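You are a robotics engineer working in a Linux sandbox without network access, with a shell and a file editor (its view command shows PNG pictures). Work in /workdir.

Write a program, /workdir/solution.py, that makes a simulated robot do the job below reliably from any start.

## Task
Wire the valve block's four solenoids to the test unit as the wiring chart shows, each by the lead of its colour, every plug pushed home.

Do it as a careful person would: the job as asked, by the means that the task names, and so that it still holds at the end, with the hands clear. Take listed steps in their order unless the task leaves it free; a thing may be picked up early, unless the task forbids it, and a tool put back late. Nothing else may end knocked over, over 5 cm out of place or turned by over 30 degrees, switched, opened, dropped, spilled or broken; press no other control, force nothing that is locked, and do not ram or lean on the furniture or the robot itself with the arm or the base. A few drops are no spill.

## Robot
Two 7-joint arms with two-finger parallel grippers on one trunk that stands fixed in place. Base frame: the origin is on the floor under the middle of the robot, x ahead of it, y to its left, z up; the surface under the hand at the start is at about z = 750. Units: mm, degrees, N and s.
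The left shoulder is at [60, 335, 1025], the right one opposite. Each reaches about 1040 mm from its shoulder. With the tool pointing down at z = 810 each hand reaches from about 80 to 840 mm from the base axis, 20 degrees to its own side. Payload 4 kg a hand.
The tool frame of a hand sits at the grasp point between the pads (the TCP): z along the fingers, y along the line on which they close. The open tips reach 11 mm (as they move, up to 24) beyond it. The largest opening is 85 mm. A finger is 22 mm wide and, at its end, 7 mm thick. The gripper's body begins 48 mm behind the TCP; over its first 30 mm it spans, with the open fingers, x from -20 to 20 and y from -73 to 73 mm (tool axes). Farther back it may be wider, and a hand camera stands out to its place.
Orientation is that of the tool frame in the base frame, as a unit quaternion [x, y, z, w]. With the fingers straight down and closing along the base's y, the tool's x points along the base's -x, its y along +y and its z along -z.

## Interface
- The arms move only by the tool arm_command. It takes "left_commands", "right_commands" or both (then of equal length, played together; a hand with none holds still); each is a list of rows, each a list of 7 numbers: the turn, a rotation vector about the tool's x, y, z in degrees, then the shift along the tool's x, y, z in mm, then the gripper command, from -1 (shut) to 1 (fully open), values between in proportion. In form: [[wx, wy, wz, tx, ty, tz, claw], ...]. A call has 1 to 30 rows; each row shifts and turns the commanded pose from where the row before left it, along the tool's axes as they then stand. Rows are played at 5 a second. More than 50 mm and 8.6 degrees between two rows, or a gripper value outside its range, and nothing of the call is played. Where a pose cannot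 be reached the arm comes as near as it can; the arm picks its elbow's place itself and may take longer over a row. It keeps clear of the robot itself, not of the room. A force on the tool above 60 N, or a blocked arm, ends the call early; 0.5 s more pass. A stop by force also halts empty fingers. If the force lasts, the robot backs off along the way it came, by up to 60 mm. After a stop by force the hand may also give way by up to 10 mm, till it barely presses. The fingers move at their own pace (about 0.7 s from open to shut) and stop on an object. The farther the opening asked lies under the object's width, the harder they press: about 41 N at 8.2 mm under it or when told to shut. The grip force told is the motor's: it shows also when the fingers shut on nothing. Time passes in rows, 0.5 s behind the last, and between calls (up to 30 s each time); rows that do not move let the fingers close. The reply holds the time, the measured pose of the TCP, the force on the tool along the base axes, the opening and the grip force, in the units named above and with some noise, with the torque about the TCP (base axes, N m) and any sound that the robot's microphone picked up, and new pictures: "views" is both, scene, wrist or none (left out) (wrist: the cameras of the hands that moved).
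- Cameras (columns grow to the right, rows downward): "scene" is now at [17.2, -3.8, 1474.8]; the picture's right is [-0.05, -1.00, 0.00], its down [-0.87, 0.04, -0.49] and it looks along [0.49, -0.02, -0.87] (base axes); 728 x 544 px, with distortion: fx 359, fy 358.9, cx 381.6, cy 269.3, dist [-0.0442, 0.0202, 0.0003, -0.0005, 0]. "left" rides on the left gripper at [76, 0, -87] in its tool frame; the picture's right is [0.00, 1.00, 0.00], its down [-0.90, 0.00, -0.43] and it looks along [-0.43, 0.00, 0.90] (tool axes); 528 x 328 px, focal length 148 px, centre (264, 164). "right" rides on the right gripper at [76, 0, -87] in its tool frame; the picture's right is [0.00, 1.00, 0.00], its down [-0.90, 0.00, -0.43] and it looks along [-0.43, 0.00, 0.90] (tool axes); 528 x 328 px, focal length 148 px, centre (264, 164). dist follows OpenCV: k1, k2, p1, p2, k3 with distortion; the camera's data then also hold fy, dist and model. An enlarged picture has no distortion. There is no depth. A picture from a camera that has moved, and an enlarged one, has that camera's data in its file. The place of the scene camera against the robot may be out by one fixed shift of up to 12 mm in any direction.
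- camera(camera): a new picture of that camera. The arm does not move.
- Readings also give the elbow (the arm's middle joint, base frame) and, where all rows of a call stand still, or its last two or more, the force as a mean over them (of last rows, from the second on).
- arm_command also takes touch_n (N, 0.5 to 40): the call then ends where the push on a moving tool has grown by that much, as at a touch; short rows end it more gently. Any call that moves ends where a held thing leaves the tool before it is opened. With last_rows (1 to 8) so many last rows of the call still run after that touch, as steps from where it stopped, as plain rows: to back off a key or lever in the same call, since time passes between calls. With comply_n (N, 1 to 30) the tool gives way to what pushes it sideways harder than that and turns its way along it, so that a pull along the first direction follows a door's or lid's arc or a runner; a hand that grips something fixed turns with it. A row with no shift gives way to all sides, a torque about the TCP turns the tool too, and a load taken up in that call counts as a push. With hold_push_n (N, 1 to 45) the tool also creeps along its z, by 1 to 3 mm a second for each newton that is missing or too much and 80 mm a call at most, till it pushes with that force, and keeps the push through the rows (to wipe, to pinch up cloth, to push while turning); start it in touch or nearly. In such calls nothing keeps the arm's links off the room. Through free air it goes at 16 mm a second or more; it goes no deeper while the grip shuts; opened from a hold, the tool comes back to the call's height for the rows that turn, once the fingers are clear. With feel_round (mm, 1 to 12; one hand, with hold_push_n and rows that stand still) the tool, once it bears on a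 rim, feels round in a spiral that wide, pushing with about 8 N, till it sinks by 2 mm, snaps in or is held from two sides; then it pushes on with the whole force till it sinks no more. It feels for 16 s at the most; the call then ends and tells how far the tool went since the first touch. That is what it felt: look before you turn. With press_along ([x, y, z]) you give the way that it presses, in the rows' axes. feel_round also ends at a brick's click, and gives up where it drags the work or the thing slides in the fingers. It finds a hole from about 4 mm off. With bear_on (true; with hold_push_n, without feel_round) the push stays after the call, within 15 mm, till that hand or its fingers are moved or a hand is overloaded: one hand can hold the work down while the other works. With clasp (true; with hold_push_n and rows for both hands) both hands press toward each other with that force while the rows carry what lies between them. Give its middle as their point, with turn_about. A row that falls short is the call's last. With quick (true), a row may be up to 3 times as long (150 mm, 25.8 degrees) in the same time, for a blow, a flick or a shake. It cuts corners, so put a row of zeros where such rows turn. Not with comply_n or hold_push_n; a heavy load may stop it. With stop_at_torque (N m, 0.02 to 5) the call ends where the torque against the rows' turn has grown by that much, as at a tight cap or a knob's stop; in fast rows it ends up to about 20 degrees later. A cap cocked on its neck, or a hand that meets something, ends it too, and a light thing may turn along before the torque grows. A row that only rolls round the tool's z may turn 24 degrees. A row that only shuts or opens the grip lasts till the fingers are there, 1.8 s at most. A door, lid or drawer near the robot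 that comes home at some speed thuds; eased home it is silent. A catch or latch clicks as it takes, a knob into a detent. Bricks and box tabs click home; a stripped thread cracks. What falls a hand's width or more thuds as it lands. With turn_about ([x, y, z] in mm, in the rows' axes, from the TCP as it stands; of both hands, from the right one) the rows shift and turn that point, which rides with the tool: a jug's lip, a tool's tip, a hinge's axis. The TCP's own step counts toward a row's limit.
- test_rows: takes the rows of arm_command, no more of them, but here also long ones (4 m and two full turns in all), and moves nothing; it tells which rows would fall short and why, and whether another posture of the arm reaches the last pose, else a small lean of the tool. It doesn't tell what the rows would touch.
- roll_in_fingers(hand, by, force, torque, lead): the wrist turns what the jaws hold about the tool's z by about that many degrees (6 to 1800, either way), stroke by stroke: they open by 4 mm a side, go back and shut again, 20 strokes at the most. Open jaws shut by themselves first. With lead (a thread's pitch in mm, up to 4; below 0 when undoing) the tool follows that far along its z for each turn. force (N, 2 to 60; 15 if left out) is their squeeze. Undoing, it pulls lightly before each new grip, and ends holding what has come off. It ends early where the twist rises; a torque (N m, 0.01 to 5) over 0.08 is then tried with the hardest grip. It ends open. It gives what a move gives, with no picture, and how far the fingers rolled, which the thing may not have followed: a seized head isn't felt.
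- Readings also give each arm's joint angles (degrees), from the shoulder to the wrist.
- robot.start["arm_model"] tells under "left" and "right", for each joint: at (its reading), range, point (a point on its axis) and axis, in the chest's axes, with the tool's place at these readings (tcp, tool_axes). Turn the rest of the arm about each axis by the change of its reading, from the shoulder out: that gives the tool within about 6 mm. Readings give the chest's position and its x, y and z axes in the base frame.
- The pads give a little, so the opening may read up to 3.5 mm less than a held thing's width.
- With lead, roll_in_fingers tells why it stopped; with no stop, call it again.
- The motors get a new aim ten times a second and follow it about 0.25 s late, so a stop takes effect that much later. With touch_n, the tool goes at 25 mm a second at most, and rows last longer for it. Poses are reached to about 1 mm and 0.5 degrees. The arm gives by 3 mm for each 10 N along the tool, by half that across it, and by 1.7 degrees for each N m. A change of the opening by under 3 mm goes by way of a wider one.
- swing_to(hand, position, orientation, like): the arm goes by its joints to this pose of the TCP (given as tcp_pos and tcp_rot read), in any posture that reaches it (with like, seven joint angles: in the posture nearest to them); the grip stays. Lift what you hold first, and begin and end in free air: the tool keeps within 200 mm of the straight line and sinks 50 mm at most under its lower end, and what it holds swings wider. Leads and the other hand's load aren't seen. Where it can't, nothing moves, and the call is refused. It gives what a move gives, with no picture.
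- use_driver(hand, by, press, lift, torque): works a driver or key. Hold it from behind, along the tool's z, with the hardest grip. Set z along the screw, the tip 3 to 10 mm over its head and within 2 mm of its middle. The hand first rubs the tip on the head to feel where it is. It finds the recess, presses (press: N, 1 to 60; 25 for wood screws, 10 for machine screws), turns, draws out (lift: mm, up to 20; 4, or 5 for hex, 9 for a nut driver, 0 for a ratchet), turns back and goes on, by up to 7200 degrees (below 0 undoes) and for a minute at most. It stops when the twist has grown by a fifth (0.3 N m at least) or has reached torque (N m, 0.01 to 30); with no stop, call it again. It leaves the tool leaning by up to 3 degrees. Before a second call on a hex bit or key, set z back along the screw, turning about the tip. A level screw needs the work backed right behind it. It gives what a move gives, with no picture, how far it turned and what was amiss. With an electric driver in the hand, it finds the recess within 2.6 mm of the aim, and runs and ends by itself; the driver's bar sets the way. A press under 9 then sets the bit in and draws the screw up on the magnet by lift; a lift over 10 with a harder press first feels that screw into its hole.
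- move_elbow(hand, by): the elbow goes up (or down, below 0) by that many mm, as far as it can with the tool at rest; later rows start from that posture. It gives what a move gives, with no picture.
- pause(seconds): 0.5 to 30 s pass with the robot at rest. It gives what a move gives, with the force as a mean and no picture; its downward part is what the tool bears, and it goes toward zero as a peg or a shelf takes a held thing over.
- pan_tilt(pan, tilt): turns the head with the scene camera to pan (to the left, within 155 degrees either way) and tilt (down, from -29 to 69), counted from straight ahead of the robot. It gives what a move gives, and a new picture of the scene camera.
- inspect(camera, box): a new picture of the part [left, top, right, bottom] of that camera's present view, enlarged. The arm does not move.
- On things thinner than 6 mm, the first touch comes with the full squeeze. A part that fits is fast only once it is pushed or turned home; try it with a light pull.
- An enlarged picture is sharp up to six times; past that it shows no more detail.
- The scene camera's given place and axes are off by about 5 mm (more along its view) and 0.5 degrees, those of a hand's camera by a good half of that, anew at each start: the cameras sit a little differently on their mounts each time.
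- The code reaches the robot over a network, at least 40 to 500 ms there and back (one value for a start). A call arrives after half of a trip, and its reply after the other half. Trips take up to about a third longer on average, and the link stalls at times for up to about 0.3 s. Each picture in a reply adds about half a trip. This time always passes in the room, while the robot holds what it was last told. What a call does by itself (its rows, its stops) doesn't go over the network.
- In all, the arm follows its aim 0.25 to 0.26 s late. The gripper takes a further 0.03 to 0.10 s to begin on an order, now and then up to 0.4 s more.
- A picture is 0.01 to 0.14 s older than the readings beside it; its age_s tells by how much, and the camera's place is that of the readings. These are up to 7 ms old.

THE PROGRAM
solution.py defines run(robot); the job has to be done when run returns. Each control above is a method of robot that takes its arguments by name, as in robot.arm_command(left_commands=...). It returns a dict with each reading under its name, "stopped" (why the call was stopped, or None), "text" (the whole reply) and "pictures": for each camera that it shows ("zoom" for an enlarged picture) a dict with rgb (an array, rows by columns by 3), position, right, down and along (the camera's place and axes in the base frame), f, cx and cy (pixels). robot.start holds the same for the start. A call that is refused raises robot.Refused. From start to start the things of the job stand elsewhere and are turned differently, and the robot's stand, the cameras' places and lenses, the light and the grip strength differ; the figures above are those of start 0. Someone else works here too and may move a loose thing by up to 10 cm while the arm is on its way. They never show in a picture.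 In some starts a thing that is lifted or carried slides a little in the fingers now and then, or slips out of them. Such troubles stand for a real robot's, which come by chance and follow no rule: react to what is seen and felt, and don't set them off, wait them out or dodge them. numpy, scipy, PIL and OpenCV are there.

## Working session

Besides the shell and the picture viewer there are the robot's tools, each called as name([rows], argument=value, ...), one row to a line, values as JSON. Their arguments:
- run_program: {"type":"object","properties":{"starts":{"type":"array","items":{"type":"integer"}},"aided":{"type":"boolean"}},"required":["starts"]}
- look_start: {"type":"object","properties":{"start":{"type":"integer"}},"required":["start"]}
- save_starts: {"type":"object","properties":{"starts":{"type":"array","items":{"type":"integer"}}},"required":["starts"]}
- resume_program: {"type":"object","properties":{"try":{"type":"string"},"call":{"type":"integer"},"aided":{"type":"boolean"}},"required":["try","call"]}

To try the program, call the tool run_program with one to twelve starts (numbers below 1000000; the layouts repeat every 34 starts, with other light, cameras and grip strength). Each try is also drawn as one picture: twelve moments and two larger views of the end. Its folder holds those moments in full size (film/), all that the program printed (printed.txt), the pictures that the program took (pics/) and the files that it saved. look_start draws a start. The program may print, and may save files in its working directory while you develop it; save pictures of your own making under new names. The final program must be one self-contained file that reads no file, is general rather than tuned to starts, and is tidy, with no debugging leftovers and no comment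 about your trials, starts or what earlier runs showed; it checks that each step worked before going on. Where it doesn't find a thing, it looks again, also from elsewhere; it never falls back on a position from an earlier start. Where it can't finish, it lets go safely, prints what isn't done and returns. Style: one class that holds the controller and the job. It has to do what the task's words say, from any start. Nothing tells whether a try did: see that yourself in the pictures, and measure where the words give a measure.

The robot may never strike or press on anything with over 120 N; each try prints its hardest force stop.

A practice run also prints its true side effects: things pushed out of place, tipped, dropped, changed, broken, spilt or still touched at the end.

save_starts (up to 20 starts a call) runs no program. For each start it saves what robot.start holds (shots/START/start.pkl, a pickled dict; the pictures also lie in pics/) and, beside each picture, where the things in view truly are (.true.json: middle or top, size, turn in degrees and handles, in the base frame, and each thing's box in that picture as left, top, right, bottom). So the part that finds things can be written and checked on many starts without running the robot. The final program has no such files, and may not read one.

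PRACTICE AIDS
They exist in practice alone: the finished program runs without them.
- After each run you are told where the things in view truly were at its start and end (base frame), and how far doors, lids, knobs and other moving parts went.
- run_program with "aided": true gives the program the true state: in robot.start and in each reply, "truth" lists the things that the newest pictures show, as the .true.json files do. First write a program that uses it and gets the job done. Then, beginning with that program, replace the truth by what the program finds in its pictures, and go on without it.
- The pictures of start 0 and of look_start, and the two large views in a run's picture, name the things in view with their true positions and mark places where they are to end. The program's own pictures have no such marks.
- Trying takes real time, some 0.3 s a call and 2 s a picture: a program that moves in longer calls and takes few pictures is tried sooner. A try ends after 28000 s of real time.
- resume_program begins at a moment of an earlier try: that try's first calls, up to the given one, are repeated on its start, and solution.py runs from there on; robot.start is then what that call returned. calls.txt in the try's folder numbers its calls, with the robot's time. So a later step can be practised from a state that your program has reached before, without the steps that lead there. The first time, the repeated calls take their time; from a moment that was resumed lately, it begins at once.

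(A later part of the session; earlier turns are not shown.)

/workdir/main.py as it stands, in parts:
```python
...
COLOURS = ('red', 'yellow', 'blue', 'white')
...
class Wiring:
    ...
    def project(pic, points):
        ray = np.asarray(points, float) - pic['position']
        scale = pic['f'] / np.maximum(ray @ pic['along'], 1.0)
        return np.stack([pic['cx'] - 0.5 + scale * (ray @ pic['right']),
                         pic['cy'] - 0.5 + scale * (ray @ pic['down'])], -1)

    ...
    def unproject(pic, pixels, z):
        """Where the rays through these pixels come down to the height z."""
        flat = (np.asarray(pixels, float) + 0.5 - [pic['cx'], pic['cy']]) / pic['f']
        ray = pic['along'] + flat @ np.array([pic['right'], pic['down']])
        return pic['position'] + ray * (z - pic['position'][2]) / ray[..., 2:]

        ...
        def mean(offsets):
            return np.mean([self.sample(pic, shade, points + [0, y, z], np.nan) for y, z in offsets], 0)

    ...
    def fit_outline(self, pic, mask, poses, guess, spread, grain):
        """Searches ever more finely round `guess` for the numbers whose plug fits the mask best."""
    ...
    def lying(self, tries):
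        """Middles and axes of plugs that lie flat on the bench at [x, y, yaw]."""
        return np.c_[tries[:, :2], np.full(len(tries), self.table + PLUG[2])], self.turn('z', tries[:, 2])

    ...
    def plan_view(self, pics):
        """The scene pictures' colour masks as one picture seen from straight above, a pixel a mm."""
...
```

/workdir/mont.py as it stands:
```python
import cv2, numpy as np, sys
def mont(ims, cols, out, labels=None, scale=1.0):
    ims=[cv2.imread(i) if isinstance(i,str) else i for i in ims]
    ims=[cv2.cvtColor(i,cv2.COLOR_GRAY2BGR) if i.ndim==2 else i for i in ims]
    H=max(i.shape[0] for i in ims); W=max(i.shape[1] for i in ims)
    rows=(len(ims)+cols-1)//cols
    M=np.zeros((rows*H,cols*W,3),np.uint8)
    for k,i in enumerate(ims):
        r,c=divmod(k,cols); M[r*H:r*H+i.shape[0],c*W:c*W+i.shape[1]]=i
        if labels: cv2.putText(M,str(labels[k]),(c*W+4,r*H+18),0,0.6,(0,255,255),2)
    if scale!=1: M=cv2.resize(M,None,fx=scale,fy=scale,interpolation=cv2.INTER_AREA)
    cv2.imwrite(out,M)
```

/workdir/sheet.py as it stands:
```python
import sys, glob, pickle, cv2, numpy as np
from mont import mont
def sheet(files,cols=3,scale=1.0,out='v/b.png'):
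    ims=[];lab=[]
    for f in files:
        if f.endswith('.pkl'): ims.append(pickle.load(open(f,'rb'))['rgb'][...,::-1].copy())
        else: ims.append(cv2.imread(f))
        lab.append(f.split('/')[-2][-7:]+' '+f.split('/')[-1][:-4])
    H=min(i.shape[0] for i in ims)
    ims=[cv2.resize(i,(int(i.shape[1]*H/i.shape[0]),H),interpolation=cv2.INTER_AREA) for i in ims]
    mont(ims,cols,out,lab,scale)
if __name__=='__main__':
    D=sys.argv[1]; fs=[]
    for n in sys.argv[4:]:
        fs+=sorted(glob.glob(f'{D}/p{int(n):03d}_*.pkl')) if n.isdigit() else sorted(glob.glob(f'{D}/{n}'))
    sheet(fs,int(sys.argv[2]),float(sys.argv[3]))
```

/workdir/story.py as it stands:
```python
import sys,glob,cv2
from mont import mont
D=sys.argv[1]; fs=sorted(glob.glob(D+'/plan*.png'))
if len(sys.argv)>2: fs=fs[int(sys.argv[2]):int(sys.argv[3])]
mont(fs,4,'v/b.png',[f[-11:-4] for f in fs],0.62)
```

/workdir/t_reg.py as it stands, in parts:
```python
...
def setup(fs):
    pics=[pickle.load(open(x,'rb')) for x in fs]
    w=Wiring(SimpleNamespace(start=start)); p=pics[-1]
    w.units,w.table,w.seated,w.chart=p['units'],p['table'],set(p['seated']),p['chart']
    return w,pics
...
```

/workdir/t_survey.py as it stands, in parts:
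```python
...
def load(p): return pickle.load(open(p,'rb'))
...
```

View /workdir/v/b.png

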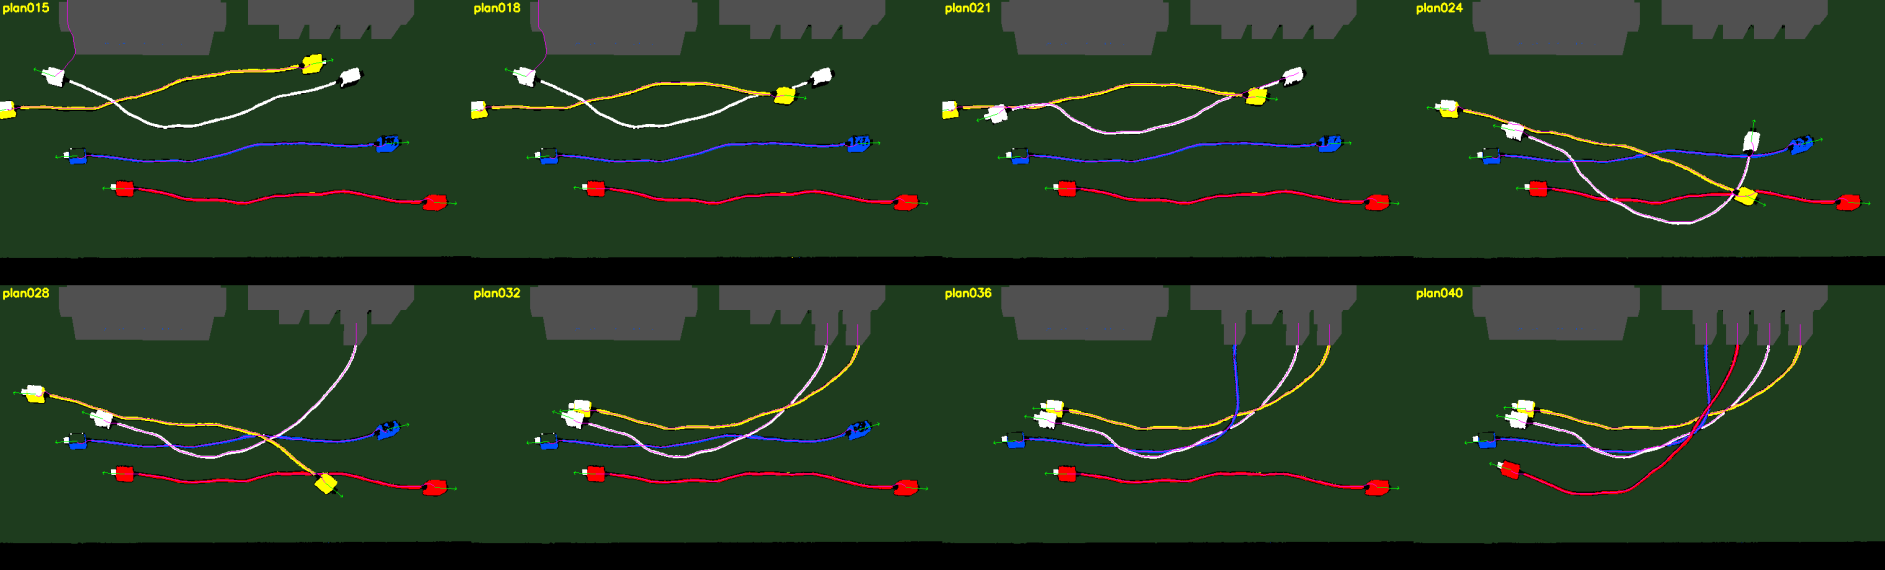

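```bash
cd /workdir && python sheet.py runs/012_start38 2 1.0 14 15 && cat t_crop2.py t_reg.py t_plan.py
```

```text
from t_reg import *
from mont import mont
ims=[];lab=[]
def crop(run,n,x,y,half=70):
    D=glob.glob(f'runs/{run}')[0]
    fs=[f'{D}/p{k:03d}_scene_survey.pkl' for k in (n-1,n)]
    w,pics=setup(fs); plan=w.plan_view(pics)
    g=np.mgrid[half:-half:420j,half:-half:420j]
    pts=np.stack([g[0]+x,g[1]+y,0*g[0]+752],-1)
    pic=pics[int(y<(w.units[0][0][1]+w.units[1][0][1])/2)]
    im=np.stack([w.sample(pic,pic['rgb'][...,k],pts) for k in (2,1,0)],-1).astype(np.uint8)
    m=np.zeros_like(im)
    for c,bgr in zip(COLOURS,((0,0,255),(0,255,255),(255,80,0),(255,255,255))): m[w.sample(plan,plan['masks'][c],pts)>.5]=bgr
    for c in COLOURS:
        L=w.trace(plan,c)
        if L:
            q=((np.array([x+half,y+half])-L.line)*420/(2*half))[:,::-1]
            cv2.polylines(m,[q.astype(np.int32)],False,(255,0,255))
    ims.append(np.vstack([im,m])); lab.append(f'{run} {n}')
for a in sys.argv[1:]:
    r,*v=a.split(':'); crop(r,*map(int,v))
mont(ims,5,'v/b.png',lab,0.85)
import pickle, glob, sys, numpy as np, cv2, re
from types import SimpleNamespace
from multiprocessing import Pool
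from main import *
start=pickle.load(open('shots/0/start.pkl','rb'))
def surveys(pattern):
    out=[]
    for D in sorted(sum((glob.glob(p) for p in pattern.split(',')),[])):
        last=None
        for f in sorted(glob.glob(D+'/plan*.png')):
            n=int(f[-7:-4]); fs=[f'{D}/p{k:03d}_scene_survey.pkl' for k in (n-1,n)]
            try: pics=[pickle.load(open(x,'rb')) for x in fs]
            except FileNotFoundError: continue
            T={(t['name'],tuple(t['centre'])):t for p in pics for t in (p['truth'] or []) if t['name'].endswith(' plug')}
            key=np.array(sorted([k[1] for k in T])) if T else None
            if last is not None and key is not None and last.shape==key.shape and abs(last-key).max()<2: continue
            last=key; out.append((fs,list(T.values())))
    return out
def setup(fs):
    pics=[pickle.load(open(x,'rb')) for x in fs]
    w=Wiring(SimpleNamespace(start=start)); p=pics[-1]
    w.units,w.table,w.seated,w.chart=p['units'],p['table'],set(p['seated']),p['chart']
    return w,pics
def one(a):
    fs,T=a; w,pics=setup(fs)
    plan=w.plan_view(pics); bad=[]; n=0
    for c in COLOURS:
        L=w.trace(plan,c)
        if L is None: bad.append(c+' NONE'); continue
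        for u in w.loose_ends(c):
            p=L.plugs[u]; n+=1
            if p is None: bad.append(f'{c}{u} none'); continue
            TT=[t for t in T if t['name'].startswith(c)]
            if not TT: continue
            t=min(TT,key=lambda t:np.hypot(*(p[:2]-t['centre'][:2])))
            e=np.r_[p[:2]-t['centre'][:2],(p[2]-t['yaw']-90+180)%360-180]
            if np.hypot(*e[:2])>6 or abs(e[2])>15: bad.append(f"{c}{u} {e.round().astype(int).tolist()} z{t['centre'][2]:.0f}")
    return fs[1][5:-17],n,bad
if __name__=='__main__':
    S=surveys(sys.argv[1])
    with Pool(8) as P: R=P.map(one,S)
    for f,n,bad in R:
        if bad: print(f,bad)
    print(len(R),'surveys',sum(r[1] for r in R),'plugs',sum(len(r[2]) for r in R),'bad')
from t_reg import *
import time
def go(fs):
    w,pics=setup(fs); plan=w.plan_view(pics)
    plan['leads']=[L for L in (w.trace(plan,c) for c in COLOURS) if L]
    print(fs[1])
    for L in plan['leads']:
        for u in w.loose_ends(L.colour):
            t=time.time(); st=w.steps_for(plan,L,u); t=time.time()-t
            msg=f"  {L.colour}{u} {None if L.plugs[u] is None else L.plugs[u].round()} "+' '.join(f"{a.__name__[:4]}:{c:.1f}"+(f"({m[0][0]},{m[1].spin},{m[1].lean})" if m else '') for c,a,m in st)
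            if len(st)==2:
                t=time.time(); msg+=f" spot {w.spot_for(plan,L,u,*st[1][2]).round()} {time.time()-t:.1f}s"
            if len(st)<=2 and '-p' in sys.argv:
                t=time.time(); r=w.plan_pull(plan,L,u); msg+=f" pull {r and (r[0],r[2].round(),r[3].round())} {time.time()-t:.1f}s"
            print(msg)
if __name__=='__main__':
  for a in sys.argv[1:]:
    if a[0]=='-': continue
    r,n=a.split(':'); D=glob.glob(f'runs/{r}')[0]; n=int(n)
    go([f'{D}/p{k:03d}_scene_survey.pkl' for k in (n-1,n)])
```

View /workdir/v/b.png

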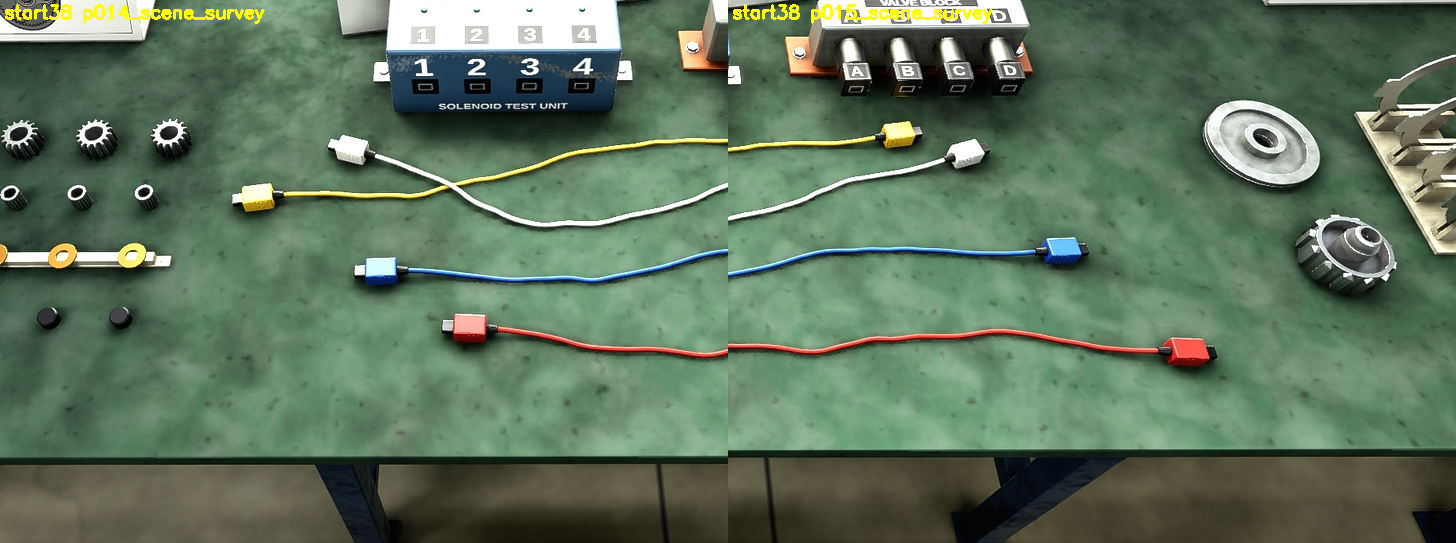

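```bash
cd /workdir && cat > t_x.py <<'E'
from t_reg import *
fs=[f'runs/012_start38/p{k:03d}_scene_survey.pkl' for k in (14,15)]
w,pics=setup(fs); plan=w.plan_view(pics); pic=plan; masks=plan['masks']; colour='white'
size = (max(3, int(11 * pic['f'] / (pic['position'][2] - w.table))),) * 2
body = cv2.morphologyEx(np.maximum(masks[colour], masks['white']).astype(np.float32), cv2.MORPH_OPEN, cv2.getStructuringElement(cv2.MORPH_ELLIPSE, (size[0] // 3 * 2 + 1,) * 2))
tints = {name: cv2.blur(masks[name].astype(np.float32), size) for name in COLOURS[:3]}
count, pieces, stats, middles = cv2.connectedComponentsWithStats((cv2.blur(body, size) > 0.85).astype(np.uint8))
for k in range(1,count):
    x,y,_=w.unproject(pic,middles[k],758)
    print(round(x),round(y),stats[k,4],{n:round(float(t[pieces==k].mean()),2) for n,t in tints.items()},[ (f[0].round(),round(f[1],2)) for f in (w.fit_outline(pic, mask, w.lying, (x, y, 0), (5, 5, 77), 1.0) for mask in (masks[colour], body))])
E
python t_x.py; python t_crop2.py 012_start38:15:535:-345 012_start38:15:660:140 012_start38:15:430:-400 012_start38:15:484:208
```

```text
690 365 836 {'red': 0.0, 'yellow': 0.0, 'blue': 0.0} [(array([692., 360.,  -4.]), np.float64(0.43)), (array([686., 365., -92.]), np.float64(0.42))]
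706 139 767 {'red': 0.0, 'yellow': 0.0, 'blue': 0.0} [(array([703., 141., -77.]), np.float64(0.43)), (array([705., 140., -42.]), np.float64(0.38))]
546 -619 3358 {'red': 0.0, 'yellow': 0.0, 'blue': 0.0} [(array([ 553., -628.,   15.]), np.float64(0.16)), (array([ 552., -611.,  -19.]), np.float64(0.0))]
537 131 419 {'red': 0.0, 'yellow': 0.0, 'blue': 0.0} [(array([537., 130.,  71.]), np.float64(0.55)), (array([538., 132.,  74.]), np.float64(0.53))]
538 -344 275 {'red': 0.0, 'yellow': 0.0, 'blue': 0.0} [(array([ 537., -342.,  -66.]), np.float64(0.25)), (array([ 537., -342.,  -58.]), np.float64(0.23))]
490 210 111 {'red': 0.0, 'yellow': 0.02, 'blue': 0.0} [(array([486., 215.,  80.]), np.float64(0.25)), (array([487., 215.,  83.]), np.float64(0.23))]
423 391 35 {'red': 0.0, 'yellow': 0.0, 'blue': 0.0} [(array([431., 397.,  40.]), np.float64(0.13)), (array([432., 398.,  42.]), np.float64(0.14))]
424 339 51 {'red': 0.0, 'yellow': 0.0, 'blue': 0.0} [(array([423., 338.,  72.]), np.float64(0.18)), (array([422., 337.,  67.]), np.float64(0.16))]
420 280 6 {'red': 0.0, 'yellow': 0.0, 'blue': 0.0} [(array([417., 280.,  34.]), np.float64(0.14)), (array([412., 272.,  31.]), np.float64(0.11))]
```

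View /workdir/v/b.png

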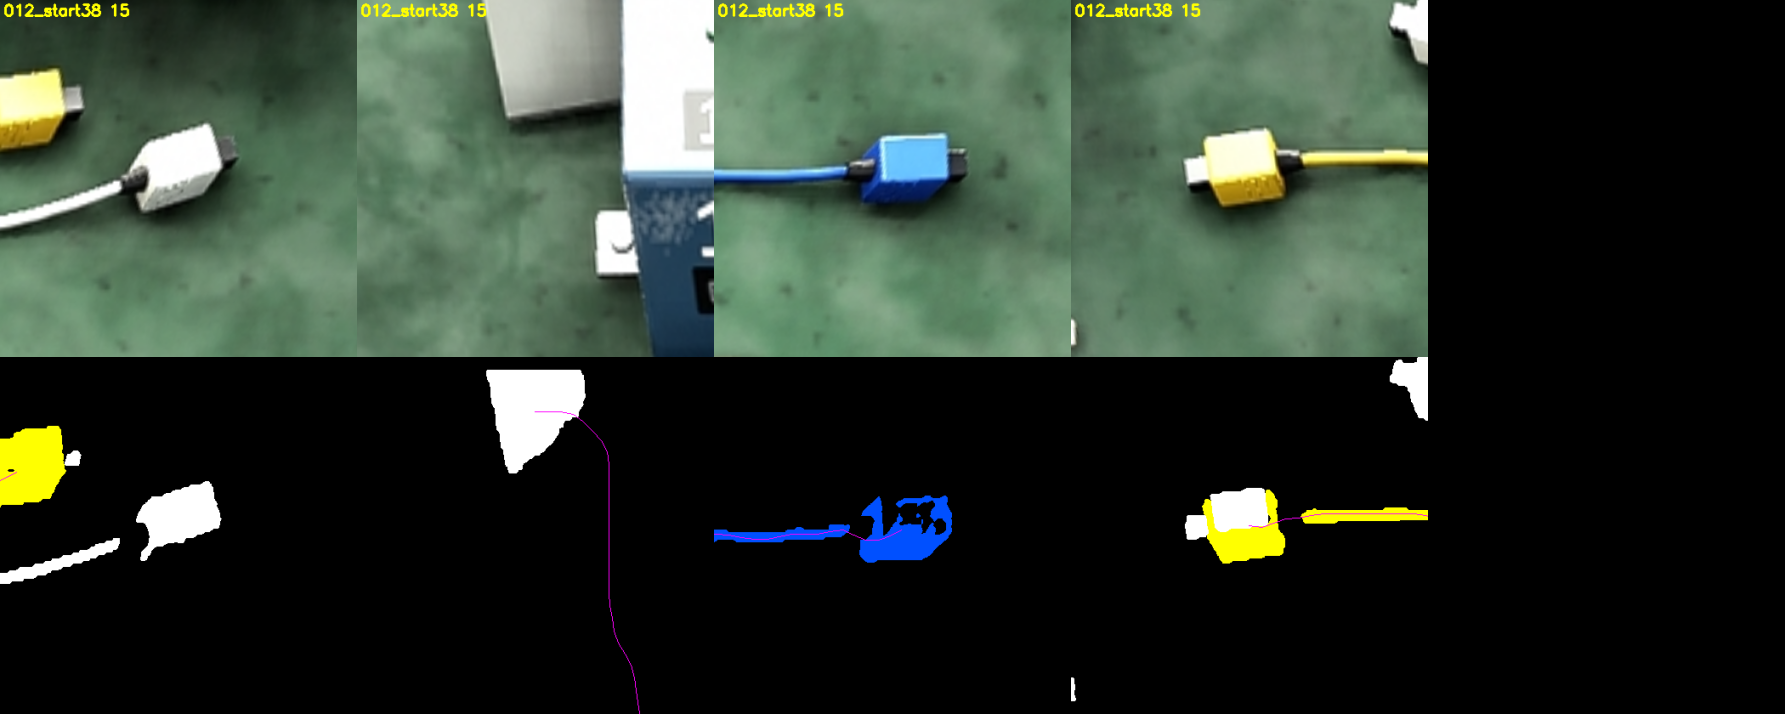

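```bash
cd /workdir && cat > t_x.py <<'E'
from t_reg import *
fs=[f'runs/012_start38/p{k:03d}_scene_survey.pkl' for k in (14,15)]
w,pics=setup(fs)
def show(pic,plug,name):
    (m,),(a,)=w.lying(np.array([plug],float))
    hsv=cv2.cvtColor(pic['rgb'].astype(np.float32)/255,cv2.COLOR_RGB2HSV)
    side=np.sign((pic['position']-m)@a[:,1])
    for tag,off in (('top',[0,0,8]),('side',[0,9*side,-1]),('mat',[0,45*side,-8])):
        u,v=w.project(pic,m+a@off).round().astype(int)
        print(name,tag,pic['rgb'][v,u],hsv[v,u].round(2))
show(pics[1],[534,-343,-70],'white'); show(pics[1],[429,-401,-87],'blue'); show(pics[0],[484,208,102],'yellow'); show(pics[0],[410,94,93],'blue'); show(pics[0],[537,130,71],'white')
E
python t_x.py; time python t_reg.py 'runs/012*'
```

```text
white top [255 255 255] [0. 0. 1.]
white side [140 147 139] [1.125e+02 5.000e-02 5.800e-01]
white mat [111 144 115] [127.27   0.23   0.56]
blue top [107 199 255] [202.7    0.58   1.  ]
blue side [ 7 27 85] [224.62   0.92   0.33]
blue mat [103 147 113] [133.64   0.3    0.58]
yellow top [254 255 228] [62.22  0.11  1.  ]
yellow side [147 112   0] [45.71  1.    0.58]
yellow mat [110 141 115] [129.68   0.22   0.55]
blue top [217 255 255] [1.8e+02 1.5e-01 1.0e+00]
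blue side [ 3 24 87] [225.     0.97   0.34]
blue mat [112 152 119] [130.5    0.26   0.6 ]
white top [255 255 255] [0. 0. 1.]
white side [206 206 188] [60.    0.09  0.81]
white mat [255 255 188] [60.    0.26  1.  ]
012_start38/p015 ['white0 [167, 11, 30] z758']
012_start38/p018 ['white0 [166, 11, 30] z758']
012_start38/p021 ['white1 none']
012_start38/p047 ['white0 [4, 0, -21] z758']
012_start38/p051 ['white0 [4, 0, -21] z758']
012_start42/p019 ['yellow0 none']
012_start44/p015 ['yellow1 none']
012_start44/p033 ['blue1 [-1, -6, -9] z758']
012_start44/p061 ['blue0 [-5, 4, 0] z758']
012_start51/p015 ['white0 [2, 2, -17] z758', 'white1 [4, -5, 4] z758']
012_start51/p018 ['white1 [4, -5, 13] z758']
012_start51/p079 ['yellow1 [4, -5, 4] z759']
012_start51/p097 ['yellow1 [2, -2, -23] z764']
012_start51/p099 ['yellow1 [3, -2, -19] z764', 'white1 [8, -5, 2] z758']
012_start51/p102 ['yellow1 [6, -1, 64] z770']
012_start51/p109 ['yellow1 [40, -85, -19] z798', 'white1 [64, -35, -77] z854']
012_start51/p111 ['yellow1 [17, -9, -22] z786', 'white0 none', 'white1 [5, -4, -177] z758']
012_start51/p121 ['yellow1 [18, -10, -25] z786', 'white0 none', 'white1 [5, -5, -179] z758']
012_start51/p127 ['yellow1 [18, -10, -26] z787', 'white0 none']
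012_start51/p130 ['yellow1 [18, -10, -27] z787', 'white0 none', 'white1 [7, -1, -1] z758']
012_start51/p133 ['yellow1 [18, -10, -25] z787', 'white0 none']
012_start51/p136 ['yellow1 [18, -10, -27] z787', 'white0 none', 'white1 [7, 0, 0] z758']
012_start51/p142 ['yellow1 [18, -10, -26] z787', 'white0 none']
012_start51/p145 ['white0 [5, -5, -7] z758']
012_start51/p149 ['white1 [7, -7, -2] z758']
161 surveys 642 plugs 39 bad
real	3m27.230s
user	6m24.412s
sys	0m15.540s
```

```bash
cd /workdir && python story.py runs/012_start51 22 38 && grep -v '^   #\|pic \|  opt' runs/012_start51/log.txt | cut -c1-200 | tail -52; grep -n 'pop\|thud' runs/012_start51/log.txt | sed 's/ F\[[^]]*\]//' | cut -c1-250
```

```text
SURVEY #688 plan109 red L520 - - | yellow L415 - [494, -289, -79] | blue L65 [485, -188, 142] - | white L430 [498, -289, 122] [483, -644, 156] out [None, 3, 0, 0, 0, None]
PRESS blue 1 2.8848000000000003
PRESS red 0 0.23520000000000119
PRESS red 1 -0.09759999999999891
PRESS yellow 0 0.34720000000000073
SURVEY #748 plan111 red L540 - - | yellow L520 - [473, -207, 53] | blue L120 [454, -153, -35] - | white L525 - [460, -486, -73] out [0, -2, -1, 1]
PULL white 0 ('right', 180, [390.0, -395.0, 28.0], [121.0, -70.0, 0.0])
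SURVEY #753 plan114 red L540 - - | yellow L520 - [473, -207, 51] | blue L120 [454, -153, -34] - | white L525 - [460, -487, -73] out [0, -2, -1, -1]
PULL white 0 ('right', 180, [390.0, -395.0, 28.0], [121.0, -70.0, 0.0])
SURVEY #758 plan117 red L540 - - | yellow L520 - [473, -207, 54] | blue L120 [454, -153, -35] - | white L525 - [460, -487, -72] out [0, -2, -1, -1]
PICK left blue 0 [ 453.8 -153.1  -35.3] (0.0, 14.0, 2.0, 2.0, 30.0)
INHAND carried [-1.9 -0.  24.5] true-belief(plug axes) [-0.6 -0.1  0.3] tilt 93 yaw -90.0 size [18.0, 16.0, 46.0]
INSERT True off [2.4 1.2 1.7]
SURVEY #783 plan121 red L540 - - | yellow L520 - [474, -208, 51] | blue L545 - - | white L525 - [460, -487, -75] out [-1, -1, 0, 0, -1]
PULL white 0 ('right', 180, [390.0, -395.0, 28.0], [121.0, -70.0, 0.0])
SURVEY #788 plan124 red L540 - - | yellow L520 - [474, -208, 50] | blue L545 - - | white L525 - [460, -487, -70] out [-1, -1, -1, 0, -2]
ASIDE
SPOT [ 480. -467.  -26.]
PICK right white 1 [ 460.  -487.1  -70.3] (0.0, 14.0, 2.0, 2.0, 30.0)
SURVEY #804 plan127 red L540 - - | yellow L525 - [475, -208, 49] | blue L545 - - | white L525 - [462, -454, 13] out [-1, -1, -1, 0, -2]
ASIDE
SPOT [ 462. -454.   -2.]
PICK right white 1 [ 461.9 -454.3   12.6] (-90.0, 14.0, 5.0, 9.3, 36.0)
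SURVEY #820 plan130 red L540 - - | yellow L520 - [475, -208, 48] | blue L545 - - | white L530 - [470, -454, 6] out [-1, -1, -1, 0, -2]
ASIDE
SPOT [ 470. -454.   -2.]
PICK right white 1 [ 469.6 -453.5    5.6] (-90.0, 14.0, 5.0, 9.3, 36.0)
SURVEY #838 plan133 red L540 - - | yellow L525 - [475, -208, 50] | blue L545 - - | white L525 - [473, -455, 4] out [-1, -1, -1, 0, -2]
ASIDE
SPOT [ 473. -455.   -4.]
PICK right white 1 [ 472.8 -454.9    4.1] (-90.0, 14.0, 5.0, 9.3, 36.0)
SURVEY #857 plan136 red L540 - - | yellow L525 - [475, -208, 48] | blue L545 - - | white L530 - [482, -455, 3] out [-1, -1, -1, 0, -2]
PULL white 1 ('right', 0, [406.0, -451.0, -11.0], [87.0, 50.0, 0.0])
SURVEY #869 plan139 red L540 - - | yellow L520 - [475, -208, 49] | blue L545 - - | white L530 - [479, -456, 3] out [-1, -1, -1, 0, -2]
ASIDE
SPOT [ 479. -456.   -4.]
PICK right white 1 [ 479.5 -455.6    2.8] (-90.0, 14.0, 5.0, 9.3, 36.0)
SURVEY #887 plan142 red L540 - - | yellow L525 - [475, -208, 49] | blue L545 - - | white L530 - [484, -456, -1] out [-1, -1, -1, 0, -2]
PULL white 0 ('left', 0, [261.0, -300.0, -142.0], [-57.0, -57.0, 0.0])
SURVEY #912 plan145 red L540 - - | yellow L520 - [416, -222, 28] | blue L545 - - | white L500 [304, -251, 50] [458, -448, 19] out [-1, -1, -1, 0, -2]
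PICK left white 0 [ 304.  -251.    49.9] (0.0, 14.0, 2.0, 2.0, 30.0)
INHAND carried [-1.5  0.  21.1] true-belief(plug axes) [1.7 0.  0.8] tilt 90 yaw -90.0 size [18.0, 16.0, 46.0]
INSERT True off [0.3 1.1 1.6]
SURVEY #933 plan149 red L540 - - | yellow L525 - [417, -223, 37] | blue L545 - - | white L525 - [444, -400, -56] out [4, -1, -1, -1, 0, -2]
PRESS white 0 4.0816
SURVEY #948 plan151 red L540 - - | yellow L525 - [417, -223, 37] | blue L545 - - | white L525 - [444, -400, -56] out [4, -1, -1, -1, 0, -2]
PRESS white 0 4.0368
SURVEY #960 plan153 red L540 - - | yellow L525 - [417, -223, 37] | blue L545 - - | white L525 - [444, -400, -56] out [4, -1, -1, -1, 0, -2]
PRESS white 0 3.681600000000001
SURVEY #975 plan155 red L540 - - | yellow L525 - [417, -223, 37] | blue L545 - - | white L525 - [444, -400, -57] out [4, -1, -1, -1, 0, -2]
PRESS white 0 3.9664
SURVEY #988 plan157 red L540 - - | yellow L525 - [417, -223, 35] | blue L545 - - | white L525 - [444, -400, -55] out [5, -1, -1, -1, 0, -2]
694:   #546 t1010 arm_c r touch5 [290.8, 168.4, 803.6] o2.9 j[-90, -57, -128, 82, -47, 65, 95] e1252  ['heard: pop']
840:   #680 t1259 arm_c r  [402.4, -494.0, 1074.8] o19.9 j[-161, -19, -114, 88, -18, 85, 159] e1419  ['heard: pop, pop']
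849:   #689 t1270 arm_c r  [507.4, -189.3, 961.1] o30.0 j[-138, -21, -146, 102, -12, 47, 176] e1414  ['heard: thud']
```

View /workdir/v/b.png

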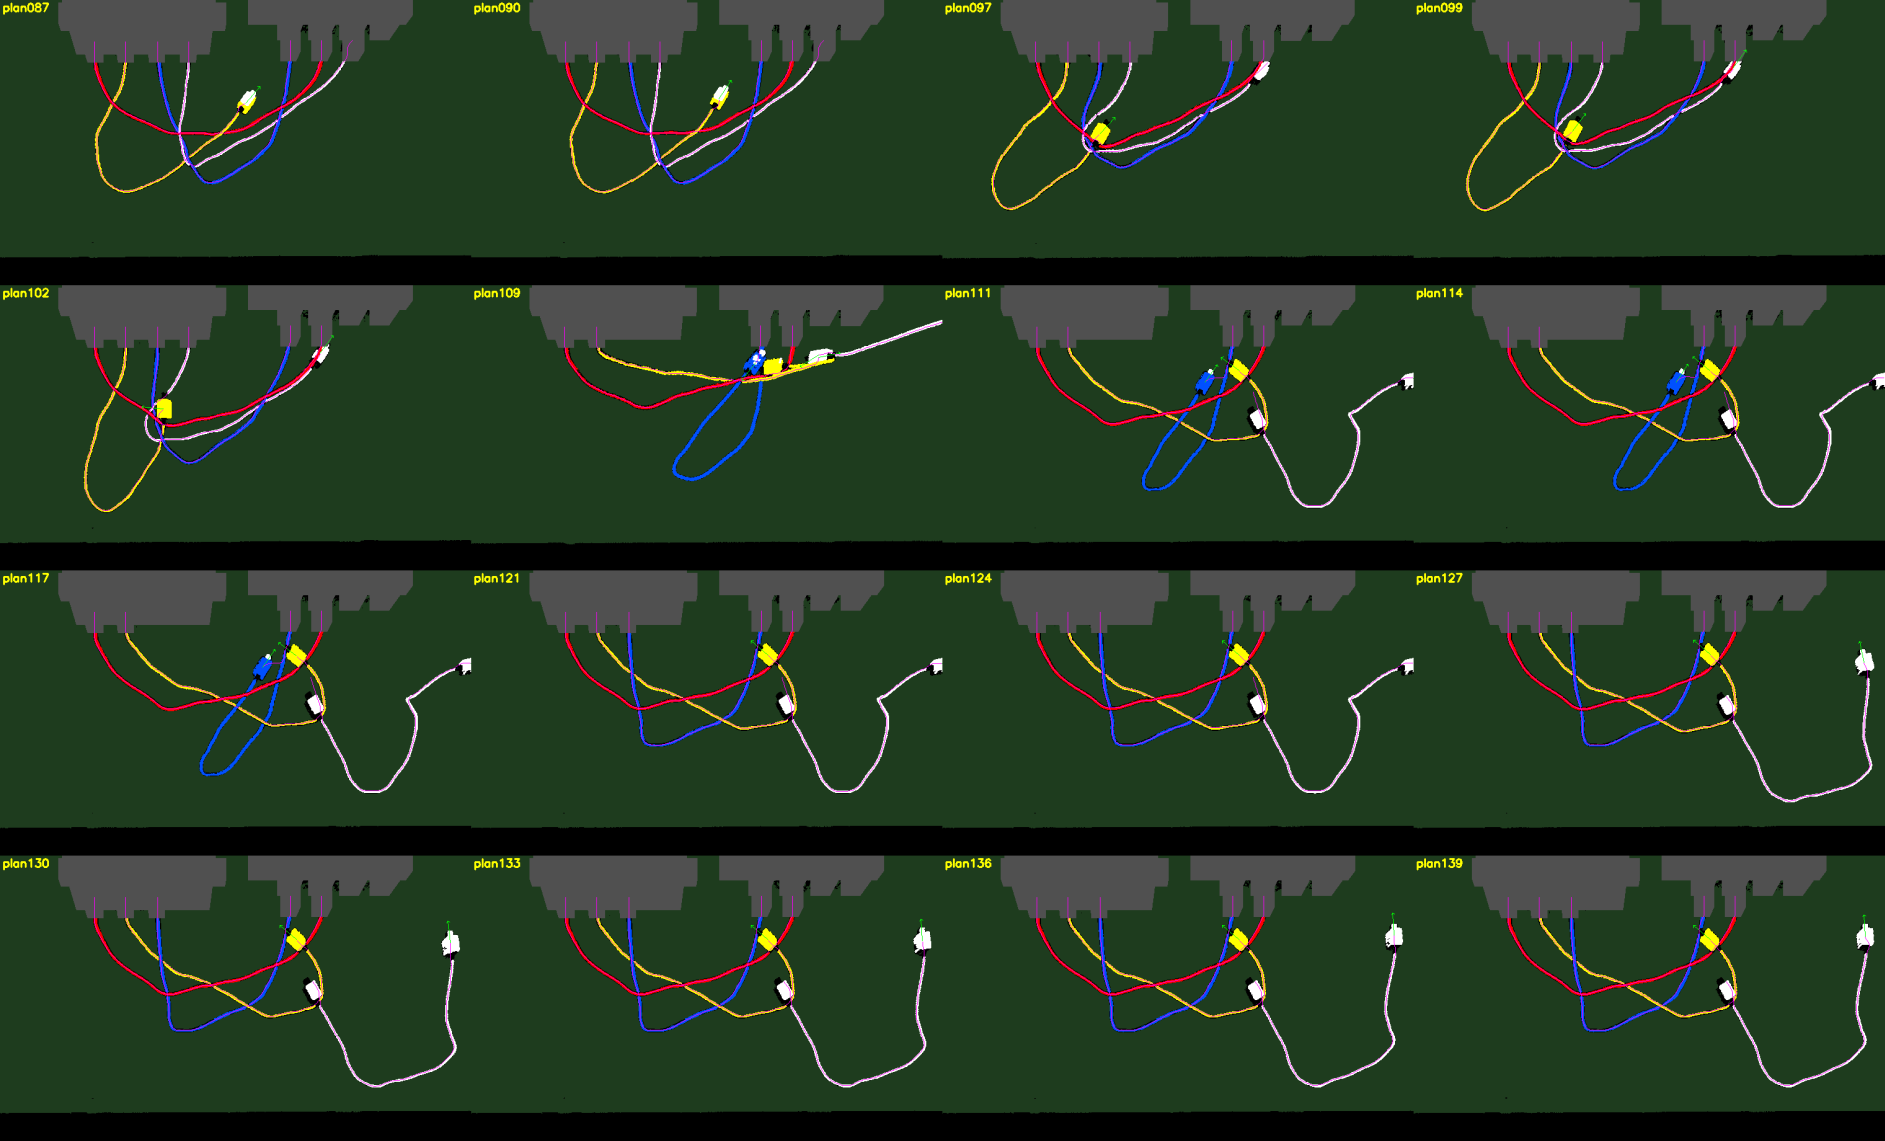

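```bash
cd /workdir && python - <<'E'
import glob,pickle
seen=set()
for f in sorted(glob.glob('runs/0*/p*_scene_survey.pkl')):
    T=pickle.load(open(f,'rb'))['truth'] or []
    for t in T:
        if t['name'].endswith(' plug') and 758.45<t['centre'][2]<775:
            k=(f[5:-22],t['name'],round(t['centre'][0]/5),round(t['centre'][1]/5))
            if k not in seen: seen.add(k); print(f[5:-17],t['name'],t['centre'],t['tilt'],t['yaw'],t['size'], {k:v for k,v in t.items() if k not in ('name','centre','tilt','yaw','size','box')})
E
grep -h 'PICK FAILED' -B1 runs/01*/log.txt | grep -o ' o[0-9.]* ' | sort | uniq -c; sed -n '/SURVEY.*plan076/,/SURVEY.*plan085/p' runs/012_start51/log.txt | grep -v '  opt\|pic ' | sed 's/ F\[[^]]*\]//; s/ j\[[^]]*\]//' | cut -c1-140 | head -40
```

```text
008_start1/p030 white plug [451.0, -52.0, 759.0] 86 -61.0 [18.0, 16.0, 46.0] {'foot_top_z': [749.0, 769.0]}
008_start1/p035 white plug [422.0, -178.0, 759.0] 87 -32.0 [18.0, 16.0, 46.0] {'foot_top_z': [750.0, 768.0]}
008_start3/p017 blue plug [422.0, -259.0, 759.0] 88 -96.0 [18.0, 16.0, 46.0] {'foot_top_z': [750.0, 768.0]}
008_start3/p020 blue plug [415.0, 17.0, 762.0] 90 -75.0 [18.0, 16.0, 46.0] {'foot_top_z': [754.0, 770.0]}
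008_start3/p020 blue plug [425.0, -229.0, 759.0] 86 -92.0 [18.0, 16.0, 46.0] {'foot_top_z': [749.0, 769.0]}
008_start3/p025 blue plug [417.0, -227.0, 759.0] 88 -94.0 [18.0, 16.0, 46.0] {'foot_top_z': [750.0, 767.0]}
008_start3/p030 blue plug [512.0, 53.0, 760.0] 81 -85.0 [18.0, 16.0, 46.0] {'foot_top_z': [748.0, 772.0]}
008_start3/p030 blue plug [469.0, -183.0, 759.0] 87 -105.0 [18.0, 16.0, 46.0] {'foot_top_z': [749.0, 768.0]}
008_start3/p038 blue plug [433.0, 32.0, 763.0] 96 -91.0 [18.0, 16.0, 46.0] {'foot_top_z': [751.0, 775.0]}
008_start3/p043 blue plug [422.0, 66.0, 761.0] 94 -90.0 [18.0, 16.0, 46.0] {'foot_top_z': [751.0, 771.0]}
008_start6/p049 blue plug [392.0, -291.0, 759.0] 86 -122.0 [18.0, 16.0, 46.0] {'foot_top_z': [749.0, 768.0]}
008_start6/p052 blue plug [357.0, -302.0, 759.0] 85 -110.0 [18.0, 16.0, 46.0] {'foot_top_z': [749.0, 769.0]}
010_start0/p022 white plug [556.0, -213.0, 759.0] 86 -134.0 [18.0, 16.0, 46.0] {'foot_top_z': [749.0, 769.0]}
010_start6/p050 yellow plug [355.0, -147.0, 759.0] 85 113.0 [18.0, 16.0, 46.0] {'foot_top_z': [749.0, 769.0]}
011_start9/p044 red plug [387.0, 270.0, 759.0] 86 -18.0 [18.0, 16.0, 46.0] {'foot_top_z': [749.0, 768.0]}
012_start36/p033 red plug [402.0, -37.0, 759.0] 90 -30.0 [18.0, 16.0, 46.0] {'foot_top_z': [750.0, 767.0]}
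012_start38/p017 yellow plug [504.0, -282.0, 760.0] 90 173.0 [18.0, 16.0, 46.0] {'foot_top_z': [750.0, 770.0]}
012_start38/p020 yellow plug [503.0, -283.0, 760.0] 90 173.0 [18.0, 16.0, 46.0] {'foot_top_z': [750.0, 770.0]}
012_start38/p023 yellow plug [344.0, -312.0, 761.0] 86 156.0 [18.0, 16.0, 46.0] {'foot_top_z': [749.0, 772.0]}
012_start38/p027 yellow plug [341.0, -302.0, 759.0] 85 143.0 [18.0, 16.0, 46.0] {'foot_top_z': [749.0, 769.0]}
012_start41/p017 blue plug [400.0, 127.0, 759.0] 88 0.0 [18.0, 16.0, 46.0] {'foot_top_z': [750.0, 767.0]}
012_start41/p017 white plug [360.0, 58.0, 759.0] 87 49.0 [18.0, 16.0, 46.0] {'foot_top_z': [749.0, 768.0]}
012_start44/p020 yellow plug [405.0, -299.0, 761.0] 78 156.0 [18.0, 16.0, 46.0] {'foot_top_z': [748.0, 773.0]}
012_start44/p056 red plug [532.0, 106.0, 762.0] 88 -58.0 [18.0, 16.0, 46.0] {'foot_top_z': [753.0, 770.0]}
012_start44/p073 blue plug [434.0, -183.0, 760.0] 90 159.0 [18.0, 16.0, 46.0] {'foot_top_z': [750.0, 770.0]}
012_start51/p060 yellow plug [384.0, -286.0, 759.0] 83 178.0 [18.0, 16.0, 46.0] {'foot_top_z': [749.0, 770.0]}
012_start51/p063 yellow plug [385.0, -288.0, 760.0] 82 -179.0 [18.0, 16.0, 46.0] {'foot_top_z': [749.0, 771.0]}
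012_start51/p066 yellow plug [388.0, -290.0, 760.0] 83 -174.0 [18.0, 16.0, 46.0] {'foot_top_z': [749.0, 770.0]}
012_start51/p069 yellow plug [418.0, -246.0, 760.0] 80 -155.0 [18.0, 16.0, 46.0] {'foot_top_z': [748.0, 772.0]}
012_start51/p072 yellow plug [390.0, -252.0, 760.0] 83 -168.0 [18.0, 16.0, 46.0] {'foot_top_z': [749.0, 770.0]}
012_start51/p078 yellow plug [411.0, -183.0, 759.0] 86 -136.0 [18.0, 16.0, 46.0] {'foot_top_z': [749.0, 768.0]}
012_start51/p086 yellow plug [445.0, -125.0, 760.0] 82 -126.0 [18.0, 16.0, 46.0] {'foot_top_z': [749.0, 771.0]}
012_start51/p089 yellow plug [452.0, -128.0, 760.0] 82 -121.0 [18.0, 16.0, 46.0] {'foot_top_z': [749.0, 771.0]}
012_start51/p092 yellow plug [394.0, 16.0, 764.0] 100 -110.0 [18.0, 16.0, 46.0] {'foot_top_z': [748.0, 780.0]}
012_start51/p101 yellow plug [406.0, 6.0, 770.0] 108 -69.0 [18.0, 16.0, 46.0] {'foot_top_z': [751.0, 788.0]}
012_start51/p110 white plug [391.0, -233.0, 759.0] 97 -58.0 [18.0, 16.0, 46.0] {'foot_top_z': [749.0, 770.0]}
012_start51/p126 white plug [390.0, -230.0, 760.0] 97 -58.0 [18.0, 16.0, 46.0] {'foot_top_z': [749.0, 770.0]}
012_start51/p144 yellow plug [413.0, -219.0, 762.0] 90 -61.0 [18.0, 16.0, 46.0] {'foot_top_z': [750.0, 774.0]}
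012_start53/p040 red plug [425.0, 111.0, 759.0] 86 -74.0 [18.0, 16.0, 46.0] {'foot_top_z': [749.0, 769.0]}
012_start53/p047 red plug [417.0, 88.0, 759.0] 86 -64.0 [18.0, 16.0, 46.0] {'foot_top_z': [749.0, 768.0]}
SURVEY #437 plan076 red L540 - - | yellow L530 - [391, -255, -80] | blue L540 - - | white L545 - - out [-1, -1, -1, -1, 0, 0, -1]
PULL yellow 1 ('right', 0, [372.0, -121.0, -67.0], [-36.0, 135.0, 0.0])
   #438 t813 arm_c r  [402.5, -191.7, 910.6] o15.3 e1407  
   #440 t815 arm_c r  [372.1, -122.7, 888.0] o15.3 e1397  
   #441 t819 arm_c r touch5 [374.7, -119.8, 799.2] o15.3 e1361  
   #442 t820 arm_c r touch5 [370.0, -121.1, 800.4] o15.3 e1361  
   #443 t822 arm_c r touch5 [370.3, -119.9, 802.9] o15.3 e1363  
   #444 t823 arm_c r touch5 [371.3, -122.2, 801.1] o15.3 e1360  
   #445 t824 arm_c r touch4 [371.3, -120.9, 780.1] o15.3 e1352  
   #446 t826 arm_c r touch4 [371.4, -121.2, 778.9] o15.3 e1351  
   #447 t827 arm_c r touch3 [371.6, -120.7, 774.4] o16.0 e1347 the force on the tool changed by as much as was asked 
   #448 t828 arm_c r  [371.6, -121.9, 774.1] o15.8 e1349  
   #449 t829 arm_c r  [371.7, -121.9, 774.1] o2.9 e1349  
   #450 t831 arm_c r touch5 [370.3, -121.6, 800.1] o2.9 e1360  
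   #451 t835 arm_c r touch5 [352.9, -51.0, 799.0] o2.9 e1344 the force on the tool changed by as much as was asked 
   #452 t837 arm_c r touch4 [352.2, -52.0, 782.1] o2.9 e1339  
   #453 t838 arm_c r  [353.3, -51.4, 782.2] o16.5 e1337  
   #454 t840 arm_c r  [349.6, -48.5, 898.5] o16.5 e1389  
   #455 t843 arm_c r  [402.8, -500.7, 1079.4] o16.8 e1420  
SURVEY #457 plan079 red L540 - - | yellow L530 - [415, -188, -42] | blue L545 - - | white L545 - - out [1, -1, -1, 1, -1, -1, -1]
PULL yellow 1 ('right', 0, [381.0, -143.0, -68.0], [-57.0, 213.0, 0.0])
   #458 t850 arm_c r  [407.6, -211.6, 908.8] o16.8 e1401  
   #460 t851 arm_c r  [379.5, -146.1, 888.8] o16.8 e1392  
   #461 t856 arm_c r touch5 [381.1, -146.2, 799.3] o16.8 e1354  
   #462 t857 arm_c r touch5 [377.8, -144.2, 802.6] o16.8 e1357  
   #463 t858 arm_c r touch5 [379.0, -143.9, 800.4] o16.8 e1353  
   #464 t860 arm_c r touch4 [379.1, -144.9, 780.8] o16.8 e1343  
   #465 t861 arm_c r touch4 [379.1, -144.6, 780.3] o16.8 e1344  
   #466 t862 arm_c r touch4 [379.4, -144.1, 779.7] o16.8 e1344  
   #467 t863 arm_c r touch4 [379.1, -143.8, 779.9] o16.8 e1343  
   #468 t864 arm_c r touch3 [379.6, -143.7, 780.1] o16.8 e1343 the force on the tool changed by as much as was asked 
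   #469 t865 arm_c r  [379.7, -143.8, 780.2] o16.8 e1343  
   #470 t866 arm_c r  [382.2, -144.0, 780.4] o3.2 e1343  
   #471 t868 arm_c r touch5 [379.2, -143.2, 806.7] o3.2 e1360  
   #472 t874 arm_c r touch5 [351.5, -42.3, 804.0] o3.2 e1338 the force on the tool changed by as much as was asked 
   #473 t875 arm_c r touch4 [351.4, -43.6, 786.5] o3.2 e1331  
   #474 t876 arm_c r  [351.3, -42.6, 786.3] o15.9 e1326  
   #475 t878 arm_c r  [351.4, -41.4, 900.4] o15.9 e1373  
   #476 t881 arm_c r  [399.6, -498.9, 1080.7] o15.9 e1419  
SURVEY #478 plan082 red L540 - - | yellow L525 - [368, -105, -73] | blue L545 - - | white L550 - - out [3, -1, -1, 2, 0, -1, -1]
```

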